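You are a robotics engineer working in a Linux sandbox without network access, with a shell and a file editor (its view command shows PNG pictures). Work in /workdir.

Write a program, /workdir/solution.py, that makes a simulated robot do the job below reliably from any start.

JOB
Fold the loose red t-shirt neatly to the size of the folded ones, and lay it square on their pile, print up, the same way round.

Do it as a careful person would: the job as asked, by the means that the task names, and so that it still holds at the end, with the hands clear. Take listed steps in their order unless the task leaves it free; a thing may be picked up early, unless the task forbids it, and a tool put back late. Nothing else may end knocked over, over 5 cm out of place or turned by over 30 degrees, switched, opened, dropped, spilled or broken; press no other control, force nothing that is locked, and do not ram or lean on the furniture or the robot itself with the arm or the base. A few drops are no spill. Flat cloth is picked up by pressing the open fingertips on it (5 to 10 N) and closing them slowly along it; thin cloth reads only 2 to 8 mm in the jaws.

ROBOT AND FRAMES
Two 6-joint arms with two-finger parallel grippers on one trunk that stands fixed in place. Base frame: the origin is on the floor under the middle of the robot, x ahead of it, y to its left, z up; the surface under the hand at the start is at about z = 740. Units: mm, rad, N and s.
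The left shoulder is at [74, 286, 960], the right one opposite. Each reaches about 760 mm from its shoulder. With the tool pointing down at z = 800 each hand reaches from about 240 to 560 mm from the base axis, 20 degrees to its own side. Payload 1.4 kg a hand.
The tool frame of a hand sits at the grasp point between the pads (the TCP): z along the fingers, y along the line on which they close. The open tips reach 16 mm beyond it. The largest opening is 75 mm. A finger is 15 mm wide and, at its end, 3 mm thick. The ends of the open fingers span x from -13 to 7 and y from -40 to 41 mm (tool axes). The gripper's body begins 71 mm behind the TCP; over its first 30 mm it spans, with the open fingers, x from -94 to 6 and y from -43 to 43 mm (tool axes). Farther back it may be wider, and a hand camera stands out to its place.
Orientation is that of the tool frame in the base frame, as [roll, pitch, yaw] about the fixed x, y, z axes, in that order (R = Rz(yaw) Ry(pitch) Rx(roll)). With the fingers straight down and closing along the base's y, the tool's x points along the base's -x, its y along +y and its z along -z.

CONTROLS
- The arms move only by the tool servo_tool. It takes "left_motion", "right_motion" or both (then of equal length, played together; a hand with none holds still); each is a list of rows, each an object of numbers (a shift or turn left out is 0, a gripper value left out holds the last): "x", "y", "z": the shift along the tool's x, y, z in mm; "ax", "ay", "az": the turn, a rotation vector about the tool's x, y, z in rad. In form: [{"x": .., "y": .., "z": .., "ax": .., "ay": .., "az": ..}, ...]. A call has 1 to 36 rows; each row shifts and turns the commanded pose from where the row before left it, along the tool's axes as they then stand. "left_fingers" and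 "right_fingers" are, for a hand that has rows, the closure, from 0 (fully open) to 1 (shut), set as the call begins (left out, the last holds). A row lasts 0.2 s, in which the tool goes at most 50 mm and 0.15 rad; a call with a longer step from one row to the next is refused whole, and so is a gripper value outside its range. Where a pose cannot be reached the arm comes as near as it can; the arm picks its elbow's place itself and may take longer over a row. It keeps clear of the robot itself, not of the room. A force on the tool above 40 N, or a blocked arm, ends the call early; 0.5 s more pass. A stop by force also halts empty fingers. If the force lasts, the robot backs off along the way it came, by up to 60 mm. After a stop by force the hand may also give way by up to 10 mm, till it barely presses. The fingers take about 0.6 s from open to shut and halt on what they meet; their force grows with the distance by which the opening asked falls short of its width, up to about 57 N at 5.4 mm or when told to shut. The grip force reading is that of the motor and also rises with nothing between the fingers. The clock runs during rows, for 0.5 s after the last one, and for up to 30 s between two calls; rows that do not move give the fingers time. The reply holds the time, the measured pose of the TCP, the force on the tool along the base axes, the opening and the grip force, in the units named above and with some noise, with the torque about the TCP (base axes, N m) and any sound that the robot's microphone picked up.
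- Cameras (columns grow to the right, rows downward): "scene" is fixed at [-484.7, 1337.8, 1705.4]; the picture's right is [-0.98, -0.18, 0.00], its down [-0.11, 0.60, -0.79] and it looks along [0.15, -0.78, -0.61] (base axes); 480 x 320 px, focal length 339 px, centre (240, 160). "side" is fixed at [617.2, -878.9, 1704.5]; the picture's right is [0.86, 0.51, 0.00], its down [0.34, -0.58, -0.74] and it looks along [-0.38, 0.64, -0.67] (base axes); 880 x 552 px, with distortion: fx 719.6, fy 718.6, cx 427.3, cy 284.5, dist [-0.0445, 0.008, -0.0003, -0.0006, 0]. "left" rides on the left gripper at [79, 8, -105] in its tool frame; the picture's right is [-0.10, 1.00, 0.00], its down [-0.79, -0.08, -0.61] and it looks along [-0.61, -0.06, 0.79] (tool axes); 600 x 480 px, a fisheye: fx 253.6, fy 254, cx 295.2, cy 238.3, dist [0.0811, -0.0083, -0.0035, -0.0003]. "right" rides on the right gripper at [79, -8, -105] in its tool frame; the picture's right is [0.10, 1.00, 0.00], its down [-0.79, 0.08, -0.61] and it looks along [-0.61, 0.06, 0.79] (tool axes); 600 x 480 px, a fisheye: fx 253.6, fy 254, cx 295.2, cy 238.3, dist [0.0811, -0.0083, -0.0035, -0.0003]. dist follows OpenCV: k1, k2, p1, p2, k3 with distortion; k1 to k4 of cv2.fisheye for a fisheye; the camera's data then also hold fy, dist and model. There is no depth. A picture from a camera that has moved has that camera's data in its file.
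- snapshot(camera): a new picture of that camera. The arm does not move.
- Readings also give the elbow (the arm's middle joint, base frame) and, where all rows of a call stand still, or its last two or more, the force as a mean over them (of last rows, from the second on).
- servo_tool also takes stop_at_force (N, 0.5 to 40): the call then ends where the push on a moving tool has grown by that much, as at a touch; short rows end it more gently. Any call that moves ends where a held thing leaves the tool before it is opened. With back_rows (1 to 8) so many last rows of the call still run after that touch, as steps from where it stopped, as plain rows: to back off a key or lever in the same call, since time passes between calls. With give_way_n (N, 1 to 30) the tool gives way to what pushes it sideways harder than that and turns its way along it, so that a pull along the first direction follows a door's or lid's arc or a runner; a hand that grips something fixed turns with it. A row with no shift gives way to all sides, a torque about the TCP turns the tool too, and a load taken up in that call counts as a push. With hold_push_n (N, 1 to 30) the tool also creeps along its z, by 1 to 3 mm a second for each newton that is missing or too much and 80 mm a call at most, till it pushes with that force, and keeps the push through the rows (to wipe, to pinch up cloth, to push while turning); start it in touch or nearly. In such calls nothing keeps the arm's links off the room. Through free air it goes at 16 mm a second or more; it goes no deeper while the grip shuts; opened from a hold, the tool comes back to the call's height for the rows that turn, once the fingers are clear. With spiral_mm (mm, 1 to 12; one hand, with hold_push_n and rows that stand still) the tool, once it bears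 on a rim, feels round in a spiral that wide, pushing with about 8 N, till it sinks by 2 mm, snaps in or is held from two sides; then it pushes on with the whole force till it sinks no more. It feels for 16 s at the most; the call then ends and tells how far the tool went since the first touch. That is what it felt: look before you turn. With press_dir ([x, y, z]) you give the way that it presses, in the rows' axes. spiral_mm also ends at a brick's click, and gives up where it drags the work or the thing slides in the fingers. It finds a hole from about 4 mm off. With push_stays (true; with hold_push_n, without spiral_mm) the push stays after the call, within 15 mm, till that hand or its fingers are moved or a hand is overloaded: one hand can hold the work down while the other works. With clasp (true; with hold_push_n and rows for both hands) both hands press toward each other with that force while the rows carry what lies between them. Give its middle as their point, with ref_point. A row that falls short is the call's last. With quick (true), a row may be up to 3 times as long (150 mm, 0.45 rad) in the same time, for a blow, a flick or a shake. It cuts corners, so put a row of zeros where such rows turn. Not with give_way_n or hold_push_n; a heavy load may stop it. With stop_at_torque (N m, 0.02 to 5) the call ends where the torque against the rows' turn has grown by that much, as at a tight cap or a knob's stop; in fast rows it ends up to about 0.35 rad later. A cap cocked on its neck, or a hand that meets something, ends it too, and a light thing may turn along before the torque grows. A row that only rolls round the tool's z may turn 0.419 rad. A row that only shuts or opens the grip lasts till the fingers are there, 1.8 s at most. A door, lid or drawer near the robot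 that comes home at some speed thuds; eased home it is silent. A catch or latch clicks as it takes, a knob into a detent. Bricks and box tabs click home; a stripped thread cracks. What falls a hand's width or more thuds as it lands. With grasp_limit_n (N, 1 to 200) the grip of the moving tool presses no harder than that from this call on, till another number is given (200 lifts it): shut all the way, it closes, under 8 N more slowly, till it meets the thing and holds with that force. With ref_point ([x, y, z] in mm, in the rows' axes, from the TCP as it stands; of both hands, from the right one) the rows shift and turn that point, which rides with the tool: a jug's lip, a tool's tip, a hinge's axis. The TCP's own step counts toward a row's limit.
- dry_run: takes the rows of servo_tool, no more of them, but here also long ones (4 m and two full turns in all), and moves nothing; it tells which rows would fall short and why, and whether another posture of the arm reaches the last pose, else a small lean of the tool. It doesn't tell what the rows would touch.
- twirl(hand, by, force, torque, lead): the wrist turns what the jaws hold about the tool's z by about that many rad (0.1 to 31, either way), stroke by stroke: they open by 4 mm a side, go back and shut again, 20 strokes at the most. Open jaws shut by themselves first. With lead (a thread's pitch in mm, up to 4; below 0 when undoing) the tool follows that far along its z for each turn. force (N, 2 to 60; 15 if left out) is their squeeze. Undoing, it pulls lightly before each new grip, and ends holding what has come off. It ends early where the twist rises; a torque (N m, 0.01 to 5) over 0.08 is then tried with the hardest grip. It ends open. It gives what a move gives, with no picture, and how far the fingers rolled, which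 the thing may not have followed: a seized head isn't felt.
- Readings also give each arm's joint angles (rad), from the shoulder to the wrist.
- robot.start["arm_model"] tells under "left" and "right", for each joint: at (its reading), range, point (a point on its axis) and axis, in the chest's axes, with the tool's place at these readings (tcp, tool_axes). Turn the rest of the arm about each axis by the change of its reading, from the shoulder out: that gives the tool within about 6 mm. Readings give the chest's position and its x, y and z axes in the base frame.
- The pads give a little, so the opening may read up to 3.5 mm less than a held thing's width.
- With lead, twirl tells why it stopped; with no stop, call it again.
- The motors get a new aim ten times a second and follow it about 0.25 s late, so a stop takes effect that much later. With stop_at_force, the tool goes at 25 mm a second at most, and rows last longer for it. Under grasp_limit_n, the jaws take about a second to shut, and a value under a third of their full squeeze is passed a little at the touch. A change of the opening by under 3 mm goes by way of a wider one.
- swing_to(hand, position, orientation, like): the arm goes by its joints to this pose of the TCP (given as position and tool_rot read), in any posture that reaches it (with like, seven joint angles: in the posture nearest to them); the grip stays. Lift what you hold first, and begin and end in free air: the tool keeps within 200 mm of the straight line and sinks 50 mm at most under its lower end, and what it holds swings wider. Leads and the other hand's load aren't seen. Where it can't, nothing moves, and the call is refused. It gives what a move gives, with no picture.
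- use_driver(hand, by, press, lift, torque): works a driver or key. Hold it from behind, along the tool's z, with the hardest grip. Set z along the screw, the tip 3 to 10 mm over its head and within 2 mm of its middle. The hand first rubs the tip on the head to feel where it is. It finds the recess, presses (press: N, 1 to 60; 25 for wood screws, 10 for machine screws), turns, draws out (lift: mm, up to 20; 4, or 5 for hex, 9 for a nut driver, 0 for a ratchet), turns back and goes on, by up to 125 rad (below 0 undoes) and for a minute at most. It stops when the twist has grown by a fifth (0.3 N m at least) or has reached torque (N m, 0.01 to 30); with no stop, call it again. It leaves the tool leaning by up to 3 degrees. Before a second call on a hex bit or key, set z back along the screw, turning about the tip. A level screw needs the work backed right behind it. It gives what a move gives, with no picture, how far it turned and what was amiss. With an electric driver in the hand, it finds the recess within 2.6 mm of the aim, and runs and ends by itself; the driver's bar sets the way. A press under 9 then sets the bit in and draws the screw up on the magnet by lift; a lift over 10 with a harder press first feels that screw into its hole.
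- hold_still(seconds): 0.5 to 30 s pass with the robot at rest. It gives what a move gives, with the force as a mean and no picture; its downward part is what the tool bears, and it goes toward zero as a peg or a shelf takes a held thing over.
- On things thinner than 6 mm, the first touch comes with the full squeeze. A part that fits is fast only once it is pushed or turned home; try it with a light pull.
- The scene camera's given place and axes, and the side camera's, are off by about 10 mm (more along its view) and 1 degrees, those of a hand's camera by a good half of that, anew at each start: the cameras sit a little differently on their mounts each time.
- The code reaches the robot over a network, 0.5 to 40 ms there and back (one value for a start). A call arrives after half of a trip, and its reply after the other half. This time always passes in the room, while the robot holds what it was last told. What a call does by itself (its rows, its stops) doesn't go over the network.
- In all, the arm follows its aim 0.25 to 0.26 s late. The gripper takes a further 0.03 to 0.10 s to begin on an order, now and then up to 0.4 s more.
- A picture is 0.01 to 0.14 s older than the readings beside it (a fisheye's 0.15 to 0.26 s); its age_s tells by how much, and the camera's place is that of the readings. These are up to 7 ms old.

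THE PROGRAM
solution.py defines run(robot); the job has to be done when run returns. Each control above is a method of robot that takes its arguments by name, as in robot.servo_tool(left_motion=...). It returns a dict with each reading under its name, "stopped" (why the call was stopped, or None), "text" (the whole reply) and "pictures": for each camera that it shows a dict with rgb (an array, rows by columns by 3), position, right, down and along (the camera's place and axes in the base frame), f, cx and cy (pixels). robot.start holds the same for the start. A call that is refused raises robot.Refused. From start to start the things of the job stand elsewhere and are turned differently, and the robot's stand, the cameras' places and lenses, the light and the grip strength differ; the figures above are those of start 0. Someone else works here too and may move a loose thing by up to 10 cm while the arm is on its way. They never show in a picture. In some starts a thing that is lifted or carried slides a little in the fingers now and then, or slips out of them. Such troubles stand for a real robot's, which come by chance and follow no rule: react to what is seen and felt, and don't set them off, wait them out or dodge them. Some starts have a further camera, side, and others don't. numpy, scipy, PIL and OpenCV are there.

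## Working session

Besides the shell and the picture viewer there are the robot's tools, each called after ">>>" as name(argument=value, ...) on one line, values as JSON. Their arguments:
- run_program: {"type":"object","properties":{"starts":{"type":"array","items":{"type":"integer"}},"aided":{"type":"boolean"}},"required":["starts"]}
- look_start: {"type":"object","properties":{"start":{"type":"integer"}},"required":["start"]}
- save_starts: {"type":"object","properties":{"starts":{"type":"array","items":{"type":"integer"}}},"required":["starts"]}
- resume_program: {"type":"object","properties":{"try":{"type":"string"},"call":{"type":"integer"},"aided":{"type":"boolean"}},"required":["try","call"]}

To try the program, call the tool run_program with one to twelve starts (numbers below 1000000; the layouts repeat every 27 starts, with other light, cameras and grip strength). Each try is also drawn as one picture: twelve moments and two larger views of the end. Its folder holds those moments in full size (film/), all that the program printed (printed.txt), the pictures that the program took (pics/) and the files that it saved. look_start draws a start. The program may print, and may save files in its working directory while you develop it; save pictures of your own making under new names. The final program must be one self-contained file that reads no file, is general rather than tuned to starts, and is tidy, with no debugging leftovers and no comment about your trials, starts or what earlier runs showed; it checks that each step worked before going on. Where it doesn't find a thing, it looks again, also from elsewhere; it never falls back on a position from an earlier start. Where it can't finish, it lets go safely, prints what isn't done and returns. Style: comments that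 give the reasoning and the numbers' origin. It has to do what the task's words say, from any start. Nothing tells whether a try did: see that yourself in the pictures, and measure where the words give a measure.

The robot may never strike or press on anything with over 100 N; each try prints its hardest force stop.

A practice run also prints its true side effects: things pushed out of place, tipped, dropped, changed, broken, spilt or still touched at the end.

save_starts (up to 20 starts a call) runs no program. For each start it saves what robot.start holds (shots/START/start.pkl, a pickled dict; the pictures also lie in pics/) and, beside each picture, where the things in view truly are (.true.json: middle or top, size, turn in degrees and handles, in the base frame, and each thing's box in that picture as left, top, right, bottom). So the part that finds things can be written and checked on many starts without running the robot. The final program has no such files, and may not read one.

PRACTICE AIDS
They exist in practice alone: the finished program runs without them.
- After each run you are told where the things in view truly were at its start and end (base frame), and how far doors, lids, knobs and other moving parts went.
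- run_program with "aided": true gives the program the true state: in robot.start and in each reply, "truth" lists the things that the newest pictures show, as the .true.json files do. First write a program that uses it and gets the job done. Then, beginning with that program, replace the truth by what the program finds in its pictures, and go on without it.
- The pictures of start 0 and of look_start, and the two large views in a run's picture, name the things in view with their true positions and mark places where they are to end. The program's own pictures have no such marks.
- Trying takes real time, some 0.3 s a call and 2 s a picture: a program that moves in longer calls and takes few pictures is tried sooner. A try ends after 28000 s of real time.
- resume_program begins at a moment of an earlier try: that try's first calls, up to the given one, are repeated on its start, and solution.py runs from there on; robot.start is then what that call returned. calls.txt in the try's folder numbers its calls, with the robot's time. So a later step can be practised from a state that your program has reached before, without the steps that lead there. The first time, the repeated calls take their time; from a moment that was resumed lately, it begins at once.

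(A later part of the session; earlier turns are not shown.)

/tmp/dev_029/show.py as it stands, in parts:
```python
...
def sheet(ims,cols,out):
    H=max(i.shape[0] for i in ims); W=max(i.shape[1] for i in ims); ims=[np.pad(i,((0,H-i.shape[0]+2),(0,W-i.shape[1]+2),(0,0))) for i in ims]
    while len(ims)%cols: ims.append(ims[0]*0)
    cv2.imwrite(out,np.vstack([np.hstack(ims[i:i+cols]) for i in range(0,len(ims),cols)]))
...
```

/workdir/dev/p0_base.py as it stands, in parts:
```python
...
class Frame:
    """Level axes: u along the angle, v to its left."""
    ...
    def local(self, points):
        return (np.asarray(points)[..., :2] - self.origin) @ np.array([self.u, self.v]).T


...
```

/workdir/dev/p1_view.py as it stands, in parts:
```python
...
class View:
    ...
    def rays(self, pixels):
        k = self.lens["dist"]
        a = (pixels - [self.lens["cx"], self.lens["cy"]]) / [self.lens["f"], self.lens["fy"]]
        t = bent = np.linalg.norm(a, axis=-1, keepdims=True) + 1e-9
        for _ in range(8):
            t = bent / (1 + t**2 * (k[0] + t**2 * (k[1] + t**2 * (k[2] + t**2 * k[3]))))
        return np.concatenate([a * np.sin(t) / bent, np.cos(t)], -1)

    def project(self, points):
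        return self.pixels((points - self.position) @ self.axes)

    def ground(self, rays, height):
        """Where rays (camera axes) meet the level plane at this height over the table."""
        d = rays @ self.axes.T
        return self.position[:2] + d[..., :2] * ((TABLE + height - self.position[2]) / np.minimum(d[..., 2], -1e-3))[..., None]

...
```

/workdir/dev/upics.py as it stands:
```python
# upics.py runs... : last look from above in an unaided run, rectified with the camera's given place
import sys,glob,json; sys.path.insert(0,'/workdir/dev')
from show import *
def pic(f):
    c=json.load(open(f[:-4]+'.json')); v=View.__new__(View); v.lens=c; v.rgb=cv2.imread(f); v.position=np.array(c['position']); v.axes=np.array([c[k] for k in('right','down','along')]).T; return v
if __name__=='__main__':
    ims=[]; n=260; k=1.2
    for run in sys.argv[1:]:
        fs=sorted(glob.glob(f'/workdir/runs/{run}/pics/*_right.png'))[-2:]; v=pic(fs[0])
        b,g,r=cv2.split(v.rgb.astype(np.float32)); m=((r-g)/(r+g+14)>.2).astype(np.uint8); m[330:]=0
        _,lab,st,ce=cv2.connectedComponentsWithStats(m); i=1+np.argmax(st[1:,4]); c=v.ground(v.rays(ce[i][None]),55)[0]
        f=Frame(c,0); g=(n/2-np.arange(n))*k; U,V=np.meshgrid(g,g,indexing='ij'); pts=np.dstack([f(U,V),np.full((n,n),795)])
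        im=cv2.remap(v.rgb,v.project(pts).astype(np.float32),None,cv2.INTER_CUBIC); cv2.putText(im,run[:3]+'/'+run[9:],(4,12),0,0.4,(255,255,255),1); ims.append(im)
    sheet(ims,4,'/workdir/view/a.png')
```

```bash
cd /workdir && cat dev/usheet.py && ls runs/070_start131/pics | grep png | tr '\n' ' ' && echo && ls runs/070_start130/pics | grep png | tr '\n' ' ' && echo && sed -n 95,180p runs/070_start131/calls.txt | cut -c1-150
```

```text
# usheet.py run cols scale ids... : raw pictures side by side
import sys,glob; sys.path.insert(0,'/workdir/dev')
from show import *
run,cols,s=sys.argv[1],int(sys.argv[2]),float(sys.argv[3]); ims=[]
fs=sorted(glob.glob(f'/workdir/runs/{run}/pics/*.png')); a,b=map(int,sys.argv[4:6])
for f in fs:
    n=int(os.path.basename(f)[:3])
    if a<=n<=b and ('left' in f or 'right' in f):
        im=cv2.resize(cv2.imread(f)[20:400,50:550],None,fx=s,fy=s,interpolation=cv2.INTER_AREA); cv2.putText(im,os.path.basename(f)[:-4],(4,14),0,0.45,(0,255,255),1); ims.append(im)
sheet(ims,cols,'/workdir/view/a.png')
000_left.png 000_right.png 000_scene.png 000_side.png 002_left.png 003_right.png 005_left.png 006_right.png 009_left.png 010_right.png 012_left.png 013_right.png 016_left.png 017_right.png 019_left.png 020_right.png 023_left.png 024_right.png 026_left.png 027_right.png 029_left.png 030_right.png 033_left.png 034_right.png 037_left.png 038_right.png 040_right.png 043_right.png 045_left.png 047_right.png 049_left.png 050_right.png 062_left.png 064_right.png 066_right.png 086_left.png 088_left.png 104_left.png 105_right.png 108_right.png 109_left.png 122_left.png 123_right.png 125_left.png 126_right.png 137_left.png 138_right.png 140_left.png 151_right.png 166_left.png 167_right.png 169_right.png 171_right.png 174_right.png 188_right.png 190_right.png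 205_right.png 207_right.png 
000_left.png 000_right.png 000_scene.png 000_side.png 002_left.png 003_right.png 005_left.png 007_right.png 009_left.png 010_right.png 012_left.png 013_right.png 016_left.png 017_right.png 019_left.png 020_right.png 023_left.png 024_right.png 026_left.png 027_right.png 029_left.png 030_right.png 033_left.png 034_right.png 037_left.png 038_right.png 040_right.png 043_right.png 045_left.png 046_right.png 049_left.png 050_right.png 063_left.png 064_right.png 067_right.png 087_left.png 089_left.png 105_left.png 106_right.png 108_right.png 109_left.png 122_left.png 123_right.png 126_left.png 127_right.png 137_left.png 138_right.png 141_left.png 151_right.png 165_left.png 166_right.png 168_right.png 171_right.png 173_right.png 188_right.png 190_right.png 205_right.png 207_right.png 221_right.png 224_right.png 
95 120.2 s servo_tool
96 123.5 s servo_tool
97 124.4 s servo_tool
98 125.3 s servo_tool
99 126.2 s servo_tool
100 128.9 s servo_tool
101 129.3 s snapshot
102 129.3 s snapshot
103 131.9 s servo_tool
104 132.3 s snapshot
105 132.3 s snapshot
106 133.6 s servo_tool
107 134.8 s servo_tool
108 136.9 s servo_tool
109 138.3 s servo_tool
110 140.5 s servo_tool
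111 142.7 s servo_tool
112 143.7 s servo_tool
113 146.4 s servo_tool
114 146.8 s snapshot
115 146.9 s snapshot
116 149.0 s servo_tool
117 149.4 s snapshot
118 150.4 s servo_tool
119 151.6 s servo_tool
120 152.3 s servo_tool
121 154.4 s servo_tool
122 157.2 s servo_tool
123 157.9 s servo_tool
124 159.6 s servo_tool
125 161.5 s servo_tool
126 161.9 s snapshot
127 163.1 s servo_tool
128 164.2 s servo_tool
129 165.0 s servo_tool
130 167.1 s servo_tool
131 170.8 s servo_tool
132 171.5 s servo_tool
133 172.7 s servo_tool
134 175.7 s servo_tool
135 177.7 s servo_tool
136 178.6 s servo_tool
137 179.8 s servo_tool
138 182.7 s servo_tool
139 183.2 s snapshot
140 183.2 s snapshot
141 185.2 s servo_tool
142 185.7 s snapshot
143 189.7 s servo_tool
144 190.1 s snapshot
145 193.2 s servo_tool
146 193.6 s snapshot
147 194.6 s servo_tool
148 195.5 s servo_tool
149 197.6 s servo_tool
150 201.4 s servo_tool
151 202.1 s servo_tool
152 203.2 s servo_tool
153 211.1 s servo_tool
154 212.5 s servo_tool
155 213.2 s servo_tool
156 214.1 s servo_tool
157 214.8 s servo_tool
158 217.6 s servo_tool
159 218.0 s snapshot
160 222.0 s servo_tool
161 222.4 s snapshot
162 226.3 s servo_tool
163 227.2 s servo_tool
164 229.3 s servo_tool
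165 232.8 s servo_tool
166 233.5 s servo_tool
167 234.7 s servo_tool
168 235.8 s servo_tool
169 236.5 s servo_tool
170 237.3 s servo_tool
171 238.3 s servo_tool
172 239.1 s servo_tool
173 240.7 s servo_tool
174 241.1 s snapshot
175 245.1 s servo_tool
176 245.5 s snapshot
```

```bash
cd /workdir && python3 dev/usheet.py 070_start131 4 0.7 137 207 && cp view/a.png view/b.png && python3 dev/usheet.py 070_start130 4 0.7 165 224
```

```text
(no output)
```

View /workdir/view/b.png

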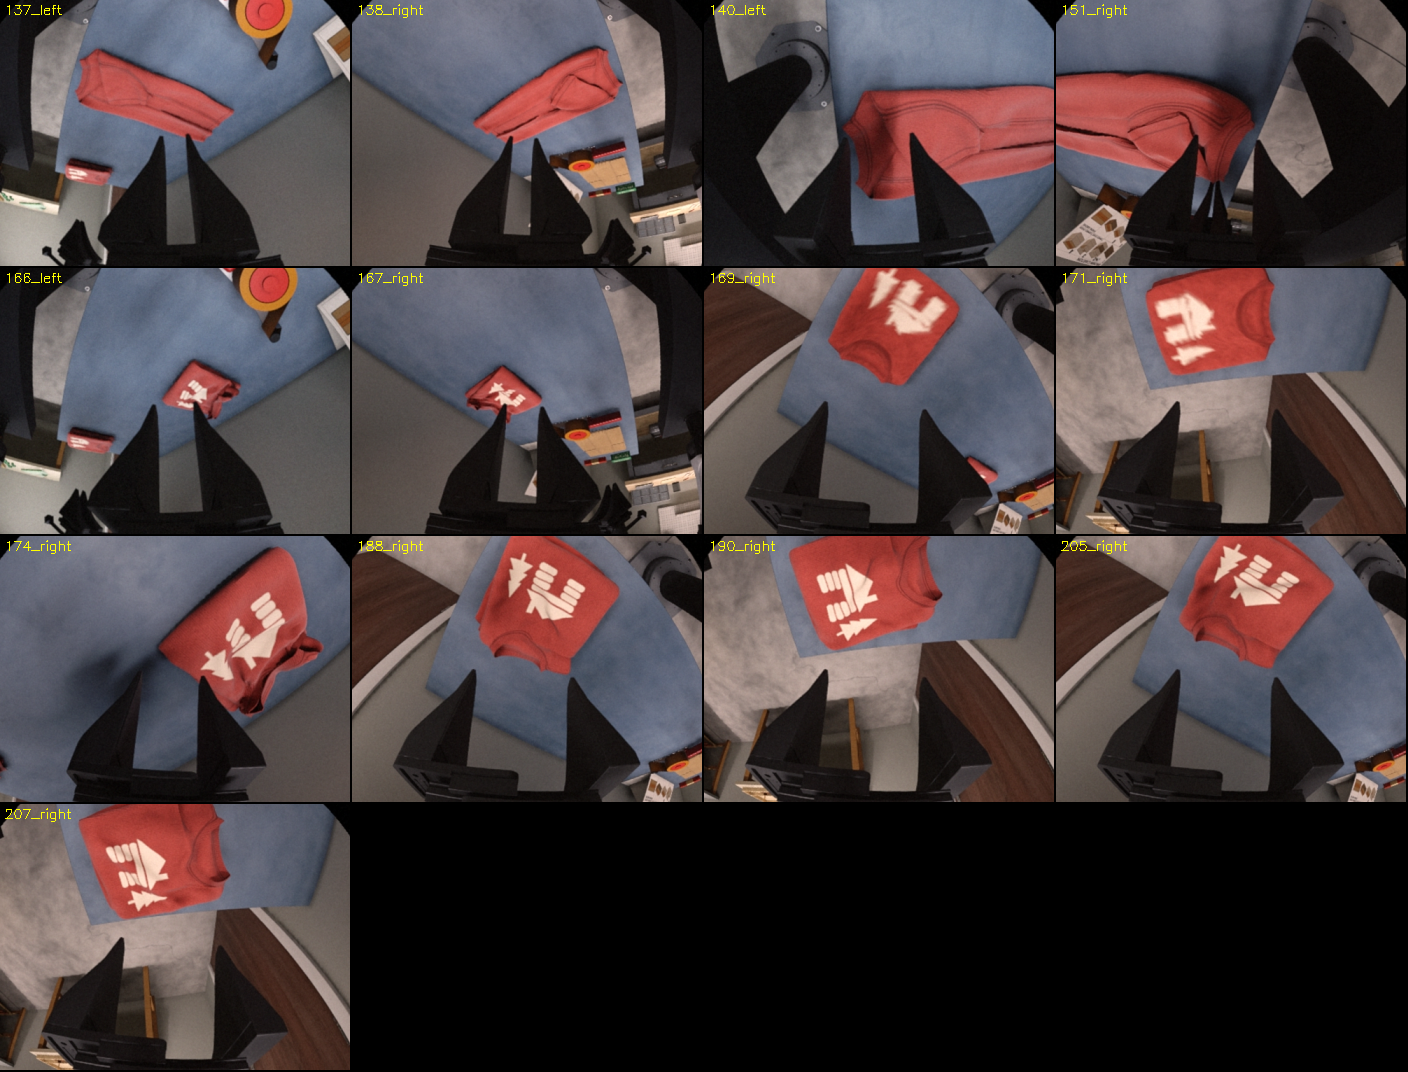

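View /workdir/view/a.png

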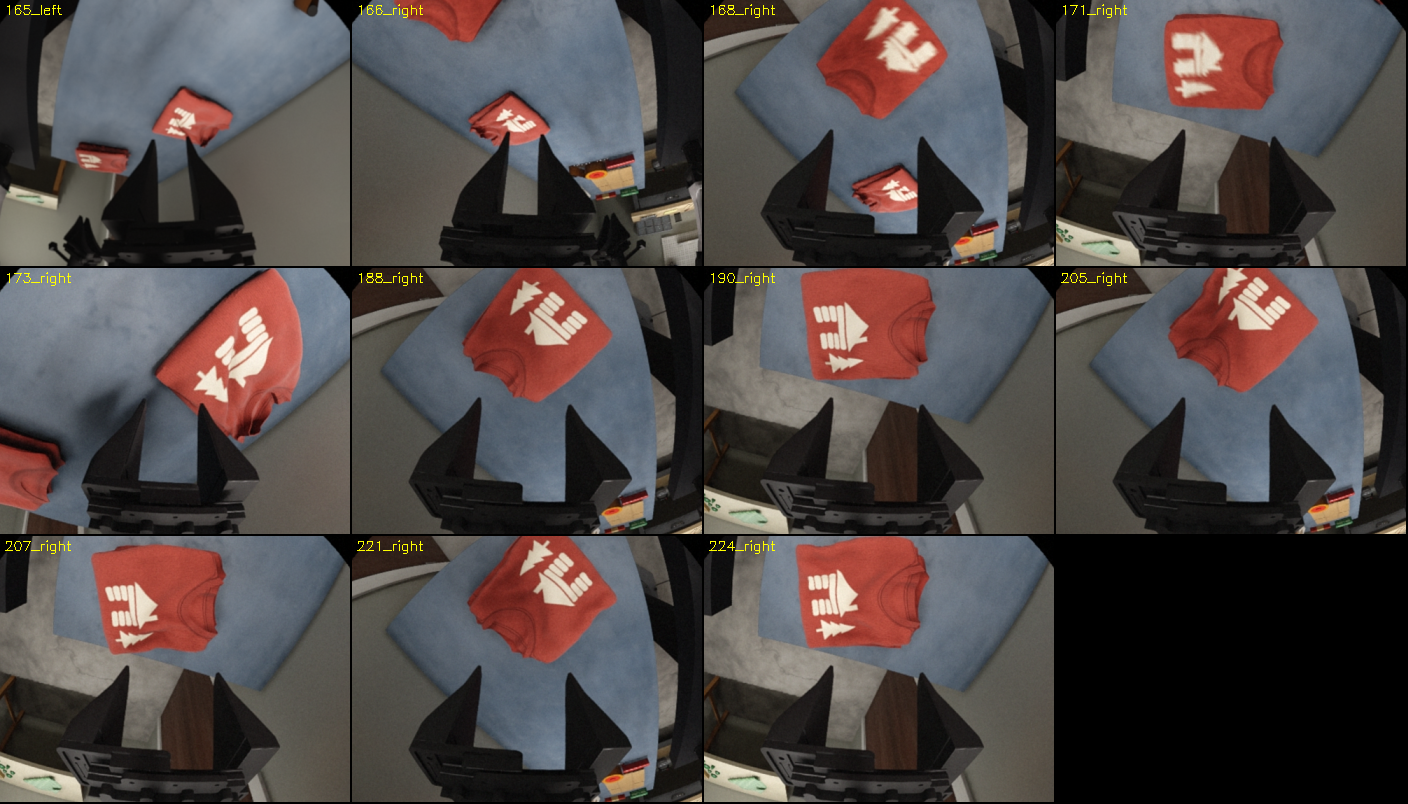

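```bash
cd /workdir && cat > dev/uover.py <<'E'
# uover.py runs... : final looks with the pile's outline (same hand pose, earlier) drawn in
import sys,glob,json; sys.path.insert(0,'/workdir/dev')
from upics import *
def mask(v):
    b,g,r=cv2.split(cv2.GaussianBlur(v.rgb.astype(np.float32),(0,0),0.9)); return ((r-g)/(r+g+14)).astype(np.float32)
def outline(v,c,h,n=340,k=1.0):
    f=Frame(c,0); g=(n/2-np.arange(n))*k; U,V=np.meshgrid(g,g,indexing='ij'); pts=np.dstack([f(U,V),np.full((n,n),740+h)])
    m=(cv2.remap(mask(v),v.project(pts).astype(np.float32),None,cv2.INTER_LINEAR)>.15).astype(np.uint8)
    cs=cv2.findContours(m,cv2.RETR_EXTERNAL,cv2.CHAIN_APPROX_NONE)[0]; C=max(cs,key=cv2.contourArea)[:,0]
    return f(g[C[:,1]],g[C[:,0]])
ims=[]
which=int(sys.argv[1])
for run in sys.argv[2:]:
    fs=sorted(glob.glob(f'/workdir/runs/{run}/pics/*_right.png')); vs=[pic(f) for f in fs]
    last=vs[-2:][::-1][1-which] if which<2 else None
    same=[i for i,v in enumerate(vs) if np.linalg.norm(v.position-last.position)<25 and np.abs(v.axes-last.axes).max()<0.1]
    nums=[int(os.path.basename(fs[i])[:3]) for i in same]
    late=[i for i,n in zip(same,nums) if n>140]
    P=vs[late[0]]
    m=(mask(P)>.2).astype(np.uint8); m[250:]=0
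    _,lab,st,ce=cv2.connectedComponentsWithStats(m); i=1+np.argmax(st[1:,4]); c=P.ground(P.rays(ce[i][None]),40)[0]
    o=outline(P,c,38)
    best=min(np.arange(-45,45,.5),key=lambda a:np.prod(np.diff(np.percentile(Frame((0,0),a).local(o),(4,96),axis=0),axis=0)))
    lo,hi=np.percentile(Frame((0,0),best).local(o),(4,96),axis=0); F=Frame(Frame((0,0),best)(*(lo+hi)/2),best)
    line=run[9:]+' pile %.0fx%.0f'%tuple(hi-lo)
    for j in late[1:]:
        w=F.local(outline(vs[j],F.origin,54)); a,b=np.percentile(w,(4,96),axis=0); s=(hi-lo)/2
        line+=' | fold %+.0f collar %+.0f right %+.0f left %+.0f'%(-a[0]-s[0],b[0]-s[0],-a[1]-s[1],b[1]-s[1])
    print(line)
    n=300;k=1.0;g=(n/2-np.arange(n))*k; U,V=np.meshgrid(g,g,indexing='ij'); pts=np.dstack([F(U,V),np.full((n,n),794)])
    im=cv2.remap(last.rgb,last.project(pts).astype(np.float32),None,cv2.INTER_CUBIC)
    q=n/2-F.local(o)/k; cv2.polylines(im,[q[:,::-1].astype(np.int32)],True,(0,255,255),1)
    cv2.putText(im,run[:3]+'/'+run[9:],(4,12),0,0.4,(255,255,255),1); ims.append(im)
sheet(ims,4,'/workdir/view/a.png')
E
python3 dev/uover.py 1 $(ls runs | grep ^070_); cp view/a.png view/b.png; python3 dev/uover.py 0 $(ls runs | grep ^070_)
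```

```text
123 pile 209x178 | fold +6 collar +5 right +25 left -2 | fold +1 collar +8 right +12 left +5
124 pile 218x184 | fold +3 collar +7 right +11 left +5
126 pile 219x185 | fold -1 collar +10 right +24 left -1
127 pile 220x185 | fold -1 collar +18 right +7 left +9
129 pile 213x180 | fold +6 collar +1 right +15 left +2
130 pile 207x176 | fold +12 collar -5 right +5 left +14 | fold +12 collar -3 right +20 left -1 | fold +15 collar -5 right +2 left +21
131 pile 215x182 | fold -5 collar +17 right +5 left +12 | fold -5 collar +13 right +13 left +9
132 pile 203x172 | fold +10 collar -6 right +6 left +0
134 pile 214x181 | fold +6 collar +2 right +4 left +6
137 pile 210x179 | fold +4 collar +9 right +22 left +1 | fold -2 collar +15 right +20 left +11
141 pile 217x184 | fold +3 collar +14 right +30 left -2 | fold -2 collar +11 right +3 left +13
160 pile 208x176 | fold +3 collar -0 right +17 left -3
123 pile 209x176 | fold +3 collar +7 right +24 left +2 | fold -0 collar +8 right +11 left +13
124 pile 218x185 | fold +3 collar +5 right +7 left +14
126 pile 217x183 | fold -1 collar +10 right +17 left +11
127 pile 217x184 | fold -2 collar +16 right +4 left +18
129 pile 213x179 | fold +6 collar +0 right +10 left +13
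130 pile 207x174 | fold +11 collar -3 right -1 left +23 | fold +11 collar -3 right +14 left +7 | fold +14 collar -7 right -1 left +30
131 pile 213x180 | fold -4 collar +20 right -1 left +31 | fold -4 collar +16 right +8 left +17
132 pile 203x171 | fold +8 collar -5 right -1 left +10
134 pile 216x182 | fold +7 collar +1 right +1 left +14
137 pile 211x177 | fold +0 collar +14 right +22 left +9 | fold -1 collar +17 right +19 left +20
141 pile 219x184 | fold +4 collar +17 right +26 left +2 | fold -0 collar +10 right -0 left +20
160 pile 207x175 | fold +2 collar +1 right +16 left +7
```

View /workdir/view/a.png

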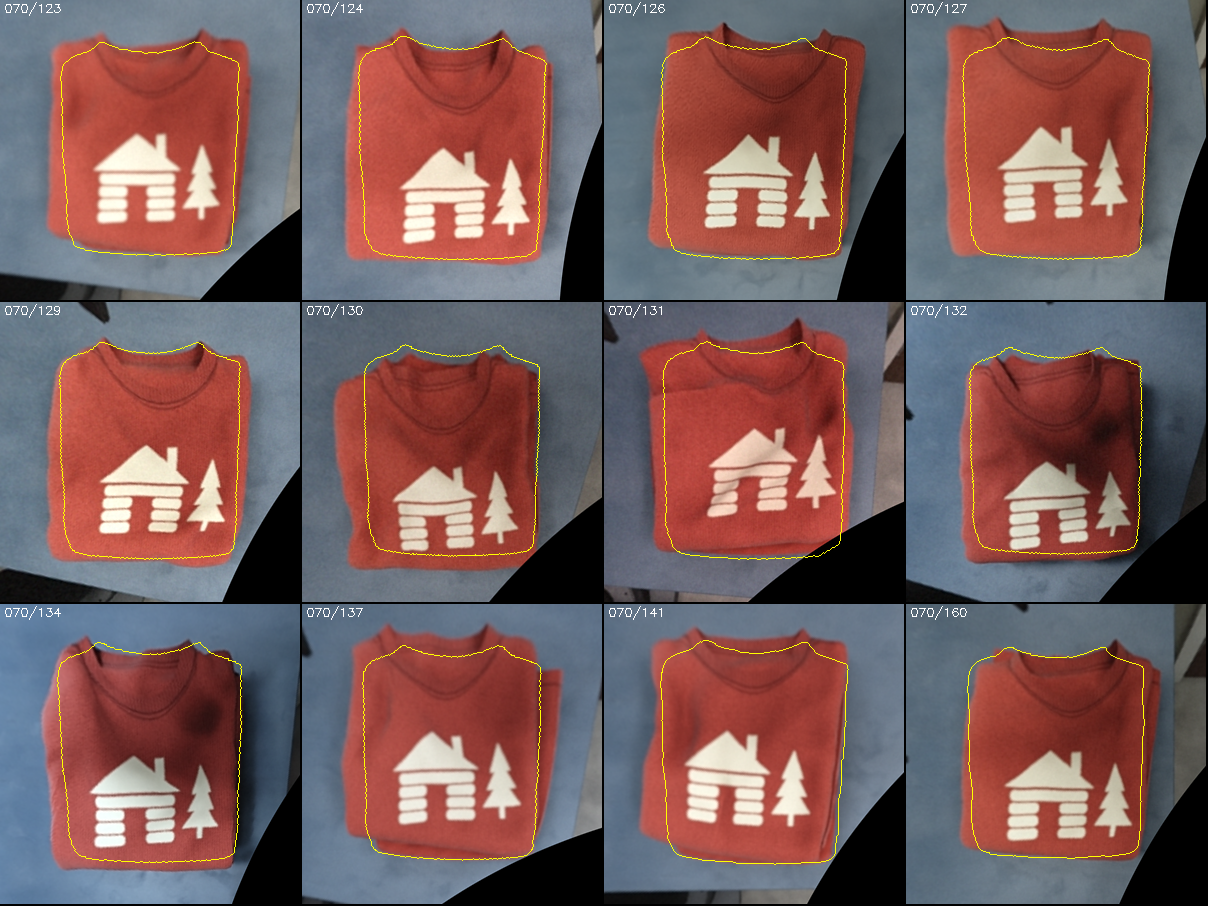

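```bash
cd /workdir && python3 - <<'E'
import cv2,numpy as np
r='runs/070_start131/pics/'
def c(f,x0,y0,w,h,s):
    im=cv2.imread(r+f)[y0:y0+h,x0:x0+w]; return cv2.resize(im,(480,420),interpolation=cv2.INTER_CUBIC)
a=[c('166_left.png',270,130,137,120,3),c('167_right.png',200,135,137,120,3),c('174_right.png',260,25,290,254,2)]
b=[c('188_right.png',200,0,274,240,2),c('205_right.png',200,0,274,240,2),c('207_right.png',140,0,274,240,2)]
cv2.imwrite('view/a.png',np.vstack([np.hstack(a),np.hstack(b)]))
E
cat dev/mk.py dev/var_clean.py dev/final.sh; ls dev
```

```text
# mk.py [run:step ...] : build the development solution, with checkpoints to resume from
import sys,pickle,base64,zlib,os
os.chdir('/workdir'); C=[]
for a in sys.argv[1:]:
    run,step=a.split(':'); step,_,as_=step.partition('='); S=pickle.load(open(f'runs/{run}/log.pkl','rb'))['saved'][step]; C.append((as_ or step,S)); print(run,step,'call',S['n'])
src=''.join(open(f'dev/{f}.py').read() for f in('p0_base','p1_view','p2_motion','p3_shapes','p4_job','dbg','var'))
open('solution.py','w').write(src+'CHECKPOINTS=%r\n'%base64.b64encode(zlib.compress(pickle.dumps(C))))
PEEK = False; UNTIL = 'inspect'
VARIANTS = {}
#!/bin/bash
cd /workdir; cat dev/p0_base.py dev/p1_view.py dev/p2_motion.py dev/p3_shapes.py dev/p4_job.py dev/p5_run.py > solution.py; python3 -m pyflakes solution.py 2>/dev/null; wc -l solution.py
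ab.py
aid.py
ba.py
c1.py
cf.sh
crop.py
cross.py
dbg.py
e1.py
e2.py
e3.py
e4.py
e5.py
e6.py
e7.py
fake.py
fake2.py
fin.py
final.sh
fit.py
fit1.py
flap.py
geo.py
head.py
lay.py
ld.py
lib0.py
m1.py
mk.py
old
osheet.py
p0_base.py
p1_view.py
p2_motion.py
p3_shapes.py
p4_job.py
p5_run.py
pats.py
pile.py
pnp.pkl
pnp.py
probe.py
row.sh
sheet.py
show.py
sides.py
sidesq.py
sum.sh
tags.py
tanch.py
tbend.py
tbrown.py
tcal.py
tcol.py
tcollar.py
tcorner.py
tfit.py
tflap.py
tfront.py
them.py
tlen.py
tlow.py
top.py
tover.py
tpat.py
tpath.py
tplate.py
tprint.py
tr.py
treach.py
trk.py
tslide.py
tsurvey.py
tsurvey2.py
ttrail.py
ttrans.py
uover.py
upics.py
usheet.py
var.py
var_clean.py
var_fresh.py
```

View /workdir/view/a.png

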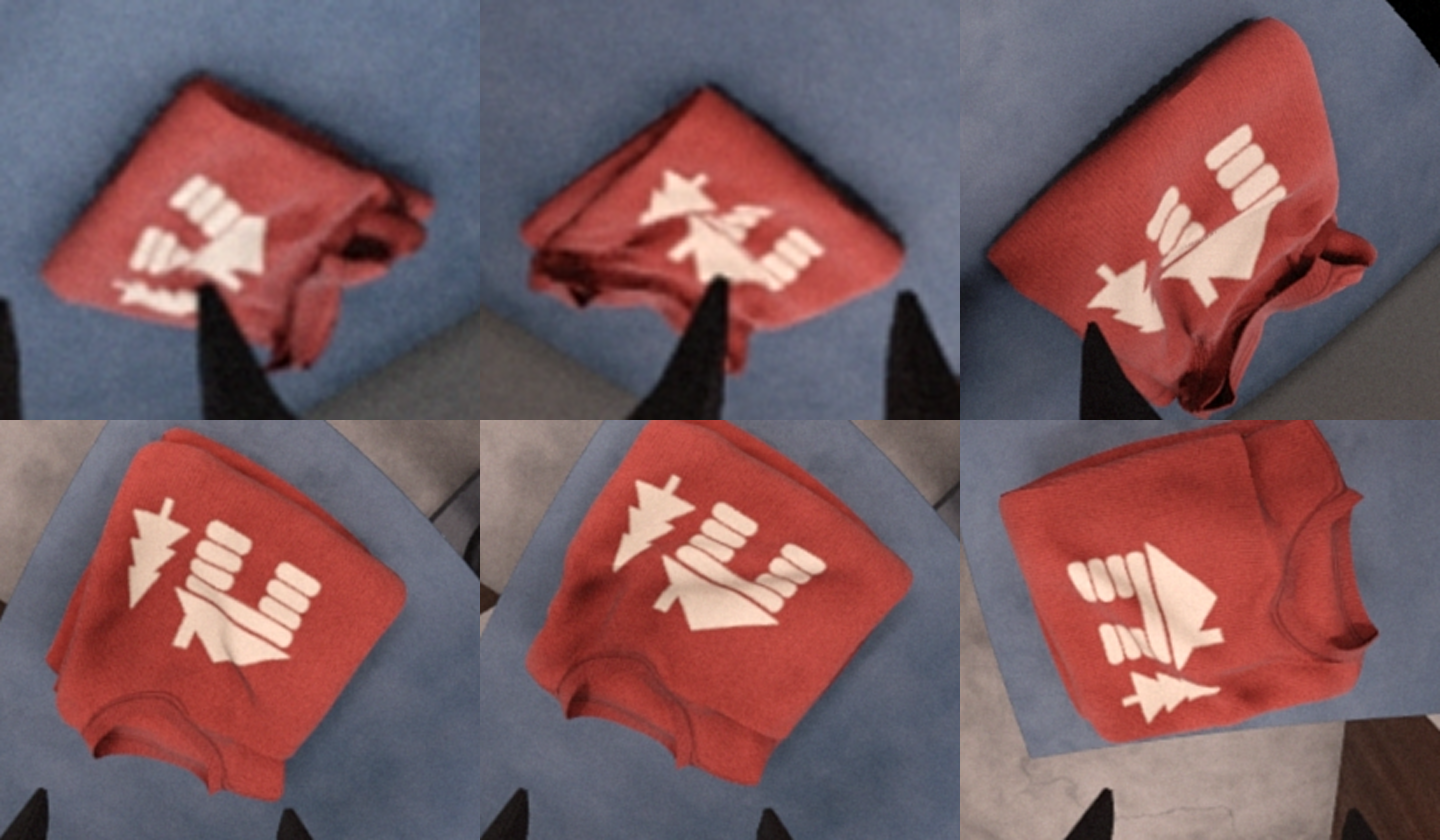

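```bash
cd /workdir && cat > dev/ucross.py <<'E'
# the right hand's close look at the packet before it is carried
import sys,glob,json; sys.path.insert(0,'/workdir/dev')
from upics import *
ims=[]
for run in sys.argv[1:]:
    L=sorted(glob.glob(f'/workdir/runs/{run}/pics/*_left.png'))[-1]; n=int(os.path.basename(L)[:3])
    R=[f for f in sorted(glob.glob(f'/workdir/runs/{run}/pics/*_right.png')) if int(os.path.basename(f)[:3])>n]
    if len(R)<4: continue
    im=cv2.resize(cv2.imread(R[3])[10:310,240:560],(240,225),interpolation=cv2.INTER_AREA); cv2.putText(im,run[:3]+'/'+run[9:],(4,12),0,0.4,(255,255,255),1); ims.append(im)
sheet(ims,6,'/workdir/view/a.png')
E
python3 dev/ucross.py $(ls runs | grep -E '^(070|068)_'); cat dev/dbg.py
```

```text
# ================================================================ development only
import pickle, base64, sys, traceback, zlib
np.set_printoptions(suppress=True, linewidth=200, precision=1)
_T = []
def note(*a):
    if not _T: _T.append(open('trace.txt', 'w'))
    print(*a, file=_T[0]); _T[0].flush()
NECKS={0:(601,24),1:(672,46),2:(650,-153),3:(647,0),4:(649,78),5:(691,38),6:(590,-37),7:(566,-78),8:(624,140),9:(591,68),10:(700,-25),11:(722,11),12:(611,-126),13:(621,103),14:(631,94),15:(629,55),16:(678,95),17:(621,-5),18:(656,71),19:(660,46),20:(645,42),21:(601,62),22:(603,75),23:(769,-117),24:(644,77),25:(695,86),26:(629,97)}
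class Spy:
    def __init__(s, r): s.r = r; s.start = r.start; s.Refused = r.Refused; s.n = 0; s.step = ''; s.truth = {}; s.t0 = time.time(); s.job = None; s.k = 0; s.views = []; s.keep(r.start)
    def keep(s, o):
        for t in o.get('truth', []): s.truth[t['name'] + ('2' if 'folded' in t['name'] and t['centre'][2] < 760 else '')] = t
    def servo_tool(s, **a):
        o = s.r.servo_tool(**a); s.n += 1; s.keep(o); H = s.job.hands; H.reading.update(o)
        f = sys._getframe(1); who = []
        while f and f.f_code.co_name != 'run': who.append(f.f_code.co_name); f = f.f_back
        line = f"{s.n:3d} t={o['clock']:5.1f} r={time.time()-s.t0:4.0f} {'.'.join(w for w in who[::-1] if w not in ('servo','follow','move','attempt','first_fold','wrapped'))}"
        for h in HANDS:
            if h + '_motion' in a:
                line += f" | {h[0]} n{len(a[h+'_motion'])} {(H.tip(h)-[0,0,TABLE]).round().astype(int)} off{(H.read(h)[0]-H.sent[h][0]).round().astype(int)} F{np.round(o[h+'_force']).astype(int)} g{o[h+'_finger_gap']}"
        note(line, o['stopped'] or '', *[l for l in o['text'].split('\n') if 'reach' in l or 'short' in l])
        return o
    def snapshot(s, camera):
        o = s.r.snapshot(camera=camera); s.n += 1; s.keep(o); return o
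    def __getattr__(s, k): return getattr(s.r, k)
def ortho(v, h, X, Y):
    cells = np.stack(np.meshgrid(X, Y, [TABLE + h], indexing='ij'), -1)[:, :, 0]
    px = v.project(cells).astype(np.float32); free = cv2.remap(v.unhidden().astype(np.float32), px, None, cv2.INTER_LINEAR) > .99
    d = np.linalg.norm(cells - v.position, axis=-1)
    return cv2.remap(v.rgb, px, None, cv2.INTER_CUBIC), np.where(free, d / (v.position[2] - TABLE) * d, 1e9)
def record(views, tag):
    s = SPY[0]; s.k += 1
    s.views.append((s.k, s.step, tag, s.n, [dict(v.__dict__, red=None, blue=None, light=None, rgb=cv2.imencode('.png', v.rgb)[1], lens={k: x for k, x in v.lens.items() if k != 'rgb'}, arm=None, error=v.arm.error.copy()) for v in views], dict(s.truth)))
_look = Hands.look
def look(self, hands=HANDS):
    views = _look(self, hands); record(views, 'look'); return views
Hands.look = look
def spy_side():
    s = SPY[0]
    if 'side' in s.cams: s.snapshot('side'); note('    side picture, call', s.n)
def peek(H, hands): H.look(list(hands))
_stay = Hands.stay
def stay(self, hands, rows=1, gap=None, **o):
    if PEEK and gap is not None: peek(self, hands)
    _stay(self, hands, rows, gap, **o)
    if PEEK and gap: peek(self, hands); spy_side()
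Hands.stay = stay
SPY = []; V = {}
def logged(name):
    f = globals()[name]
    def g(*a, **k):
        r = f(*a, **k); who = sys._getframe(1).f_code.co_name
        show = lambda x: '%s %.1f' % (x.origin.round(), x.angle) if isinstance(x, Frame) else ' '.join(map(show, x)) if isinstance(x, tuple) else str(np.round(x, 1)) if x is not None else 'None'
        if who[0] != '<' and who != 'packet_in': note('    %s@%s' % (name, who), show(a[2]) if name == 'drift' else '', show(r))
        return r
    globals()[name] = g
for _n in ('fit_shirt', 'find_shirt', 'drift', 'rectangle', 'packet_in', 'straight_edge', 'calibrate'): logged(_n)
def _init(self, *a): Exception.__init__(self, *a); note('    TROUBLE', *a)
Trouble.__init__ = _init
STEPS = dict(survey=3, first_fold=4, second_fold=4, cross_fold=3, put_on_pile=3, inspect=2)
def state(job):
    pack = lambda x: ('F', x.origin, x.angle) if isinstance(x, Frame) else ('P', x.__dict__) if isinstance(x, Patch) else ('x', x)
    H = job.hands
    return dict(job={k: pack(x) for k, x in job.__dict__.items() if k != 'hands'}, sent=dict(H.sent), aim=dict(H.aim), arms={h: dict(H.arms[h].__dict__) for h in HANDS},
                reading={k: x for k, x in H.reading.items() if k not in ('pictures', 'truth')}, n=SPY[0].n, cams=SPY[0].cams, layout=SPY[0].layout, truth=dict(SPY[0].truth))
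def restore(robot, S):
    job = Job.__new__(Job); H = job.hands = Hands.__new__(Hands); H.robot = robot; H.sent = S['sent']; H.aim = S['aim']; H.reading = S['reading']; H.arms = {}
    for h in HANDS: H.arms[h] = Arm.__new__(Arm); H.arms[h].__dict__.update(S['arms'][h])
    job.back = 800.; job.flap = 108.
    for k, x in S['job'].items():
        if x[0] == 'P': p = Patch.__new__(Patch); p.__dict__.update(x[1])
        setattr(job, k, Frame(*x[1:]) if x[0] == 'F' else p if x[0] == 'P' else x[1])
    return job
SUB = ['bring_near', 'take_shoulder', 'open_hem', 'take_hem', 'turn_over']; saved = {}
def wrap_sub(name):
    f = getattr(Job, name)
    def wrapped(self, *a):
        saved[name] = state(self); note('  --', name, 'after call', SPY[0].n); return f(self, *a)
    wrapped.__name__ = name; setattr(Job, name, wrapped)
for _n in SUB: wrap_sub(_n)
Job.inspect = Job.square_up
def run(robot):
    s = Spy(robot); SPY[:] = [s]; steps = list(STEPS)
    if robot.start.get('clock', 1) > 0.5 or 'arm_model' not in robot.start:
        here = np.r_[robot.start.get('left_position', [0]*3), robot.start.get('right_position', [0]*3)]; now = robot.start.get('clock', 0)
        step, S = min(pickle.loads(zlib.decompress(base64.b64decode(CHECKPOINTS))), key=lambda c: np.abs(np.r_[c[1]['reading']['left_position'], c[1]['reading']['right_position']] - here).sum() + abs(c[1]['reading']['clock'] - now))
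        job = restore(s, S); s.n = S['n']; s.cams = S['cams']; s.layout = S['layout']; s.truth = dict(S['truth'], **s.truth); steps = SUB[SUB.index(step):] + steps[2:] if step in SUB else steps[steps.index(step):]; note('resumed', step, s.layout, list(robot.start), here, S['reading']['left_position'])
    else:
        job = Job(s); s.cams = list(robot.start['pictures']); T = s.truth.get('red t-shirt')
        s.layout = min(NECKS, key=lambda k: np.hypot(*(np.array(NECKS[k]) - T['neck'][:2]))) if T else -1
    s.job = job; V.update(VARIANTS.get(s.layout, {})); note('layout', s.layout, V)
    try:
        for step in steps:
            s.step = step; saved[step] = state(job); note('==', step, 'after call', s.n)
            why = job.attempt(getattr(job, step), STEPS.get(step, 1)); spy_side()
            if why: print('FAILED', step, repr(why)); note('FAILED', repr(why)); break
            note('   ', {k: (x.origin.round().tolist(), round(x.angle, 1)) if isinstance(x, Frame) else np.round(x, 1).tolist() for k, x in job.__dict__.items() if isinstance(x, (Frame, float, tuple, np.ndarray)) or k == 'misfit' and step == 'survey'})
            T = s.truth.get('red t-shirt')
            if T: note('    TRUTH', *[(k, T.get(k)) for k in ('own_corners', 'neck', 'top_z', 'corners')])
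            if step.replace('turn_over', 'first_fold') == V.get('until', UNTIL): break
        saved['end'] = state(job); print(job.report); note('    result', job.report)
    except Exception:
        print(s.step, traceback.format_exc()[-700:]); note(traceback.format_exc())
        try: job.hands.stay(HANDS, gap=40); job.look_from(CLOSER)
        except Exception: pass
    finally:
        pickle.dump(dict(saved=saved, views=s.views, arms={h: job.hands.arms[h].__dict__ for h in HANDS}), open('log.pkl', 'wb'))
_follow = Hands.follow
def follow(self, paths, gap=None, step=46.0, **o):
    if len(paths.get('right', ())) == 60: note('PATH', [(p - [0, 0, TABLE]).round(1).tolist() for p, _ in paths['right']])
    return _follow(self, paths, gap, step, **o)
Hands.follow = follow
def truly(tag):
    T = SPY[0].truth; S, P = T.get('red t-shirt'), T.get('folded red t-shirt')
    if S and P:
        f = Frame(P['centre'][:2], P['yaw'] + 90); c = f.local(np.array(S['corners'])); l = c - c.mean(0)
        note('    ' + tag, 'corners', c[np.argsort(np.arctan2(l[:, 1], l[:, 0]))].round().tolist(), 'neck', f.local(np.array(S['neck'])).round(), 'top', S['top_z'], 'pile', P['centre'], P['yaw'])
    else: note('    ' + tag)
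_tug = Job.tug
def tug(self, *a):
    truly('TUG %s %.1f w%.0f' % (self.pile.local(a[0].origin).round(), a[0].angle - self.pile.angle, a[1])); _tug(self, *a); spy_side()
Job.tug = tug
_sq = Job.square_up
def square_up(self):
    try: _sq(self)
    finally: truly('END')
Job.inspect = square_up
```

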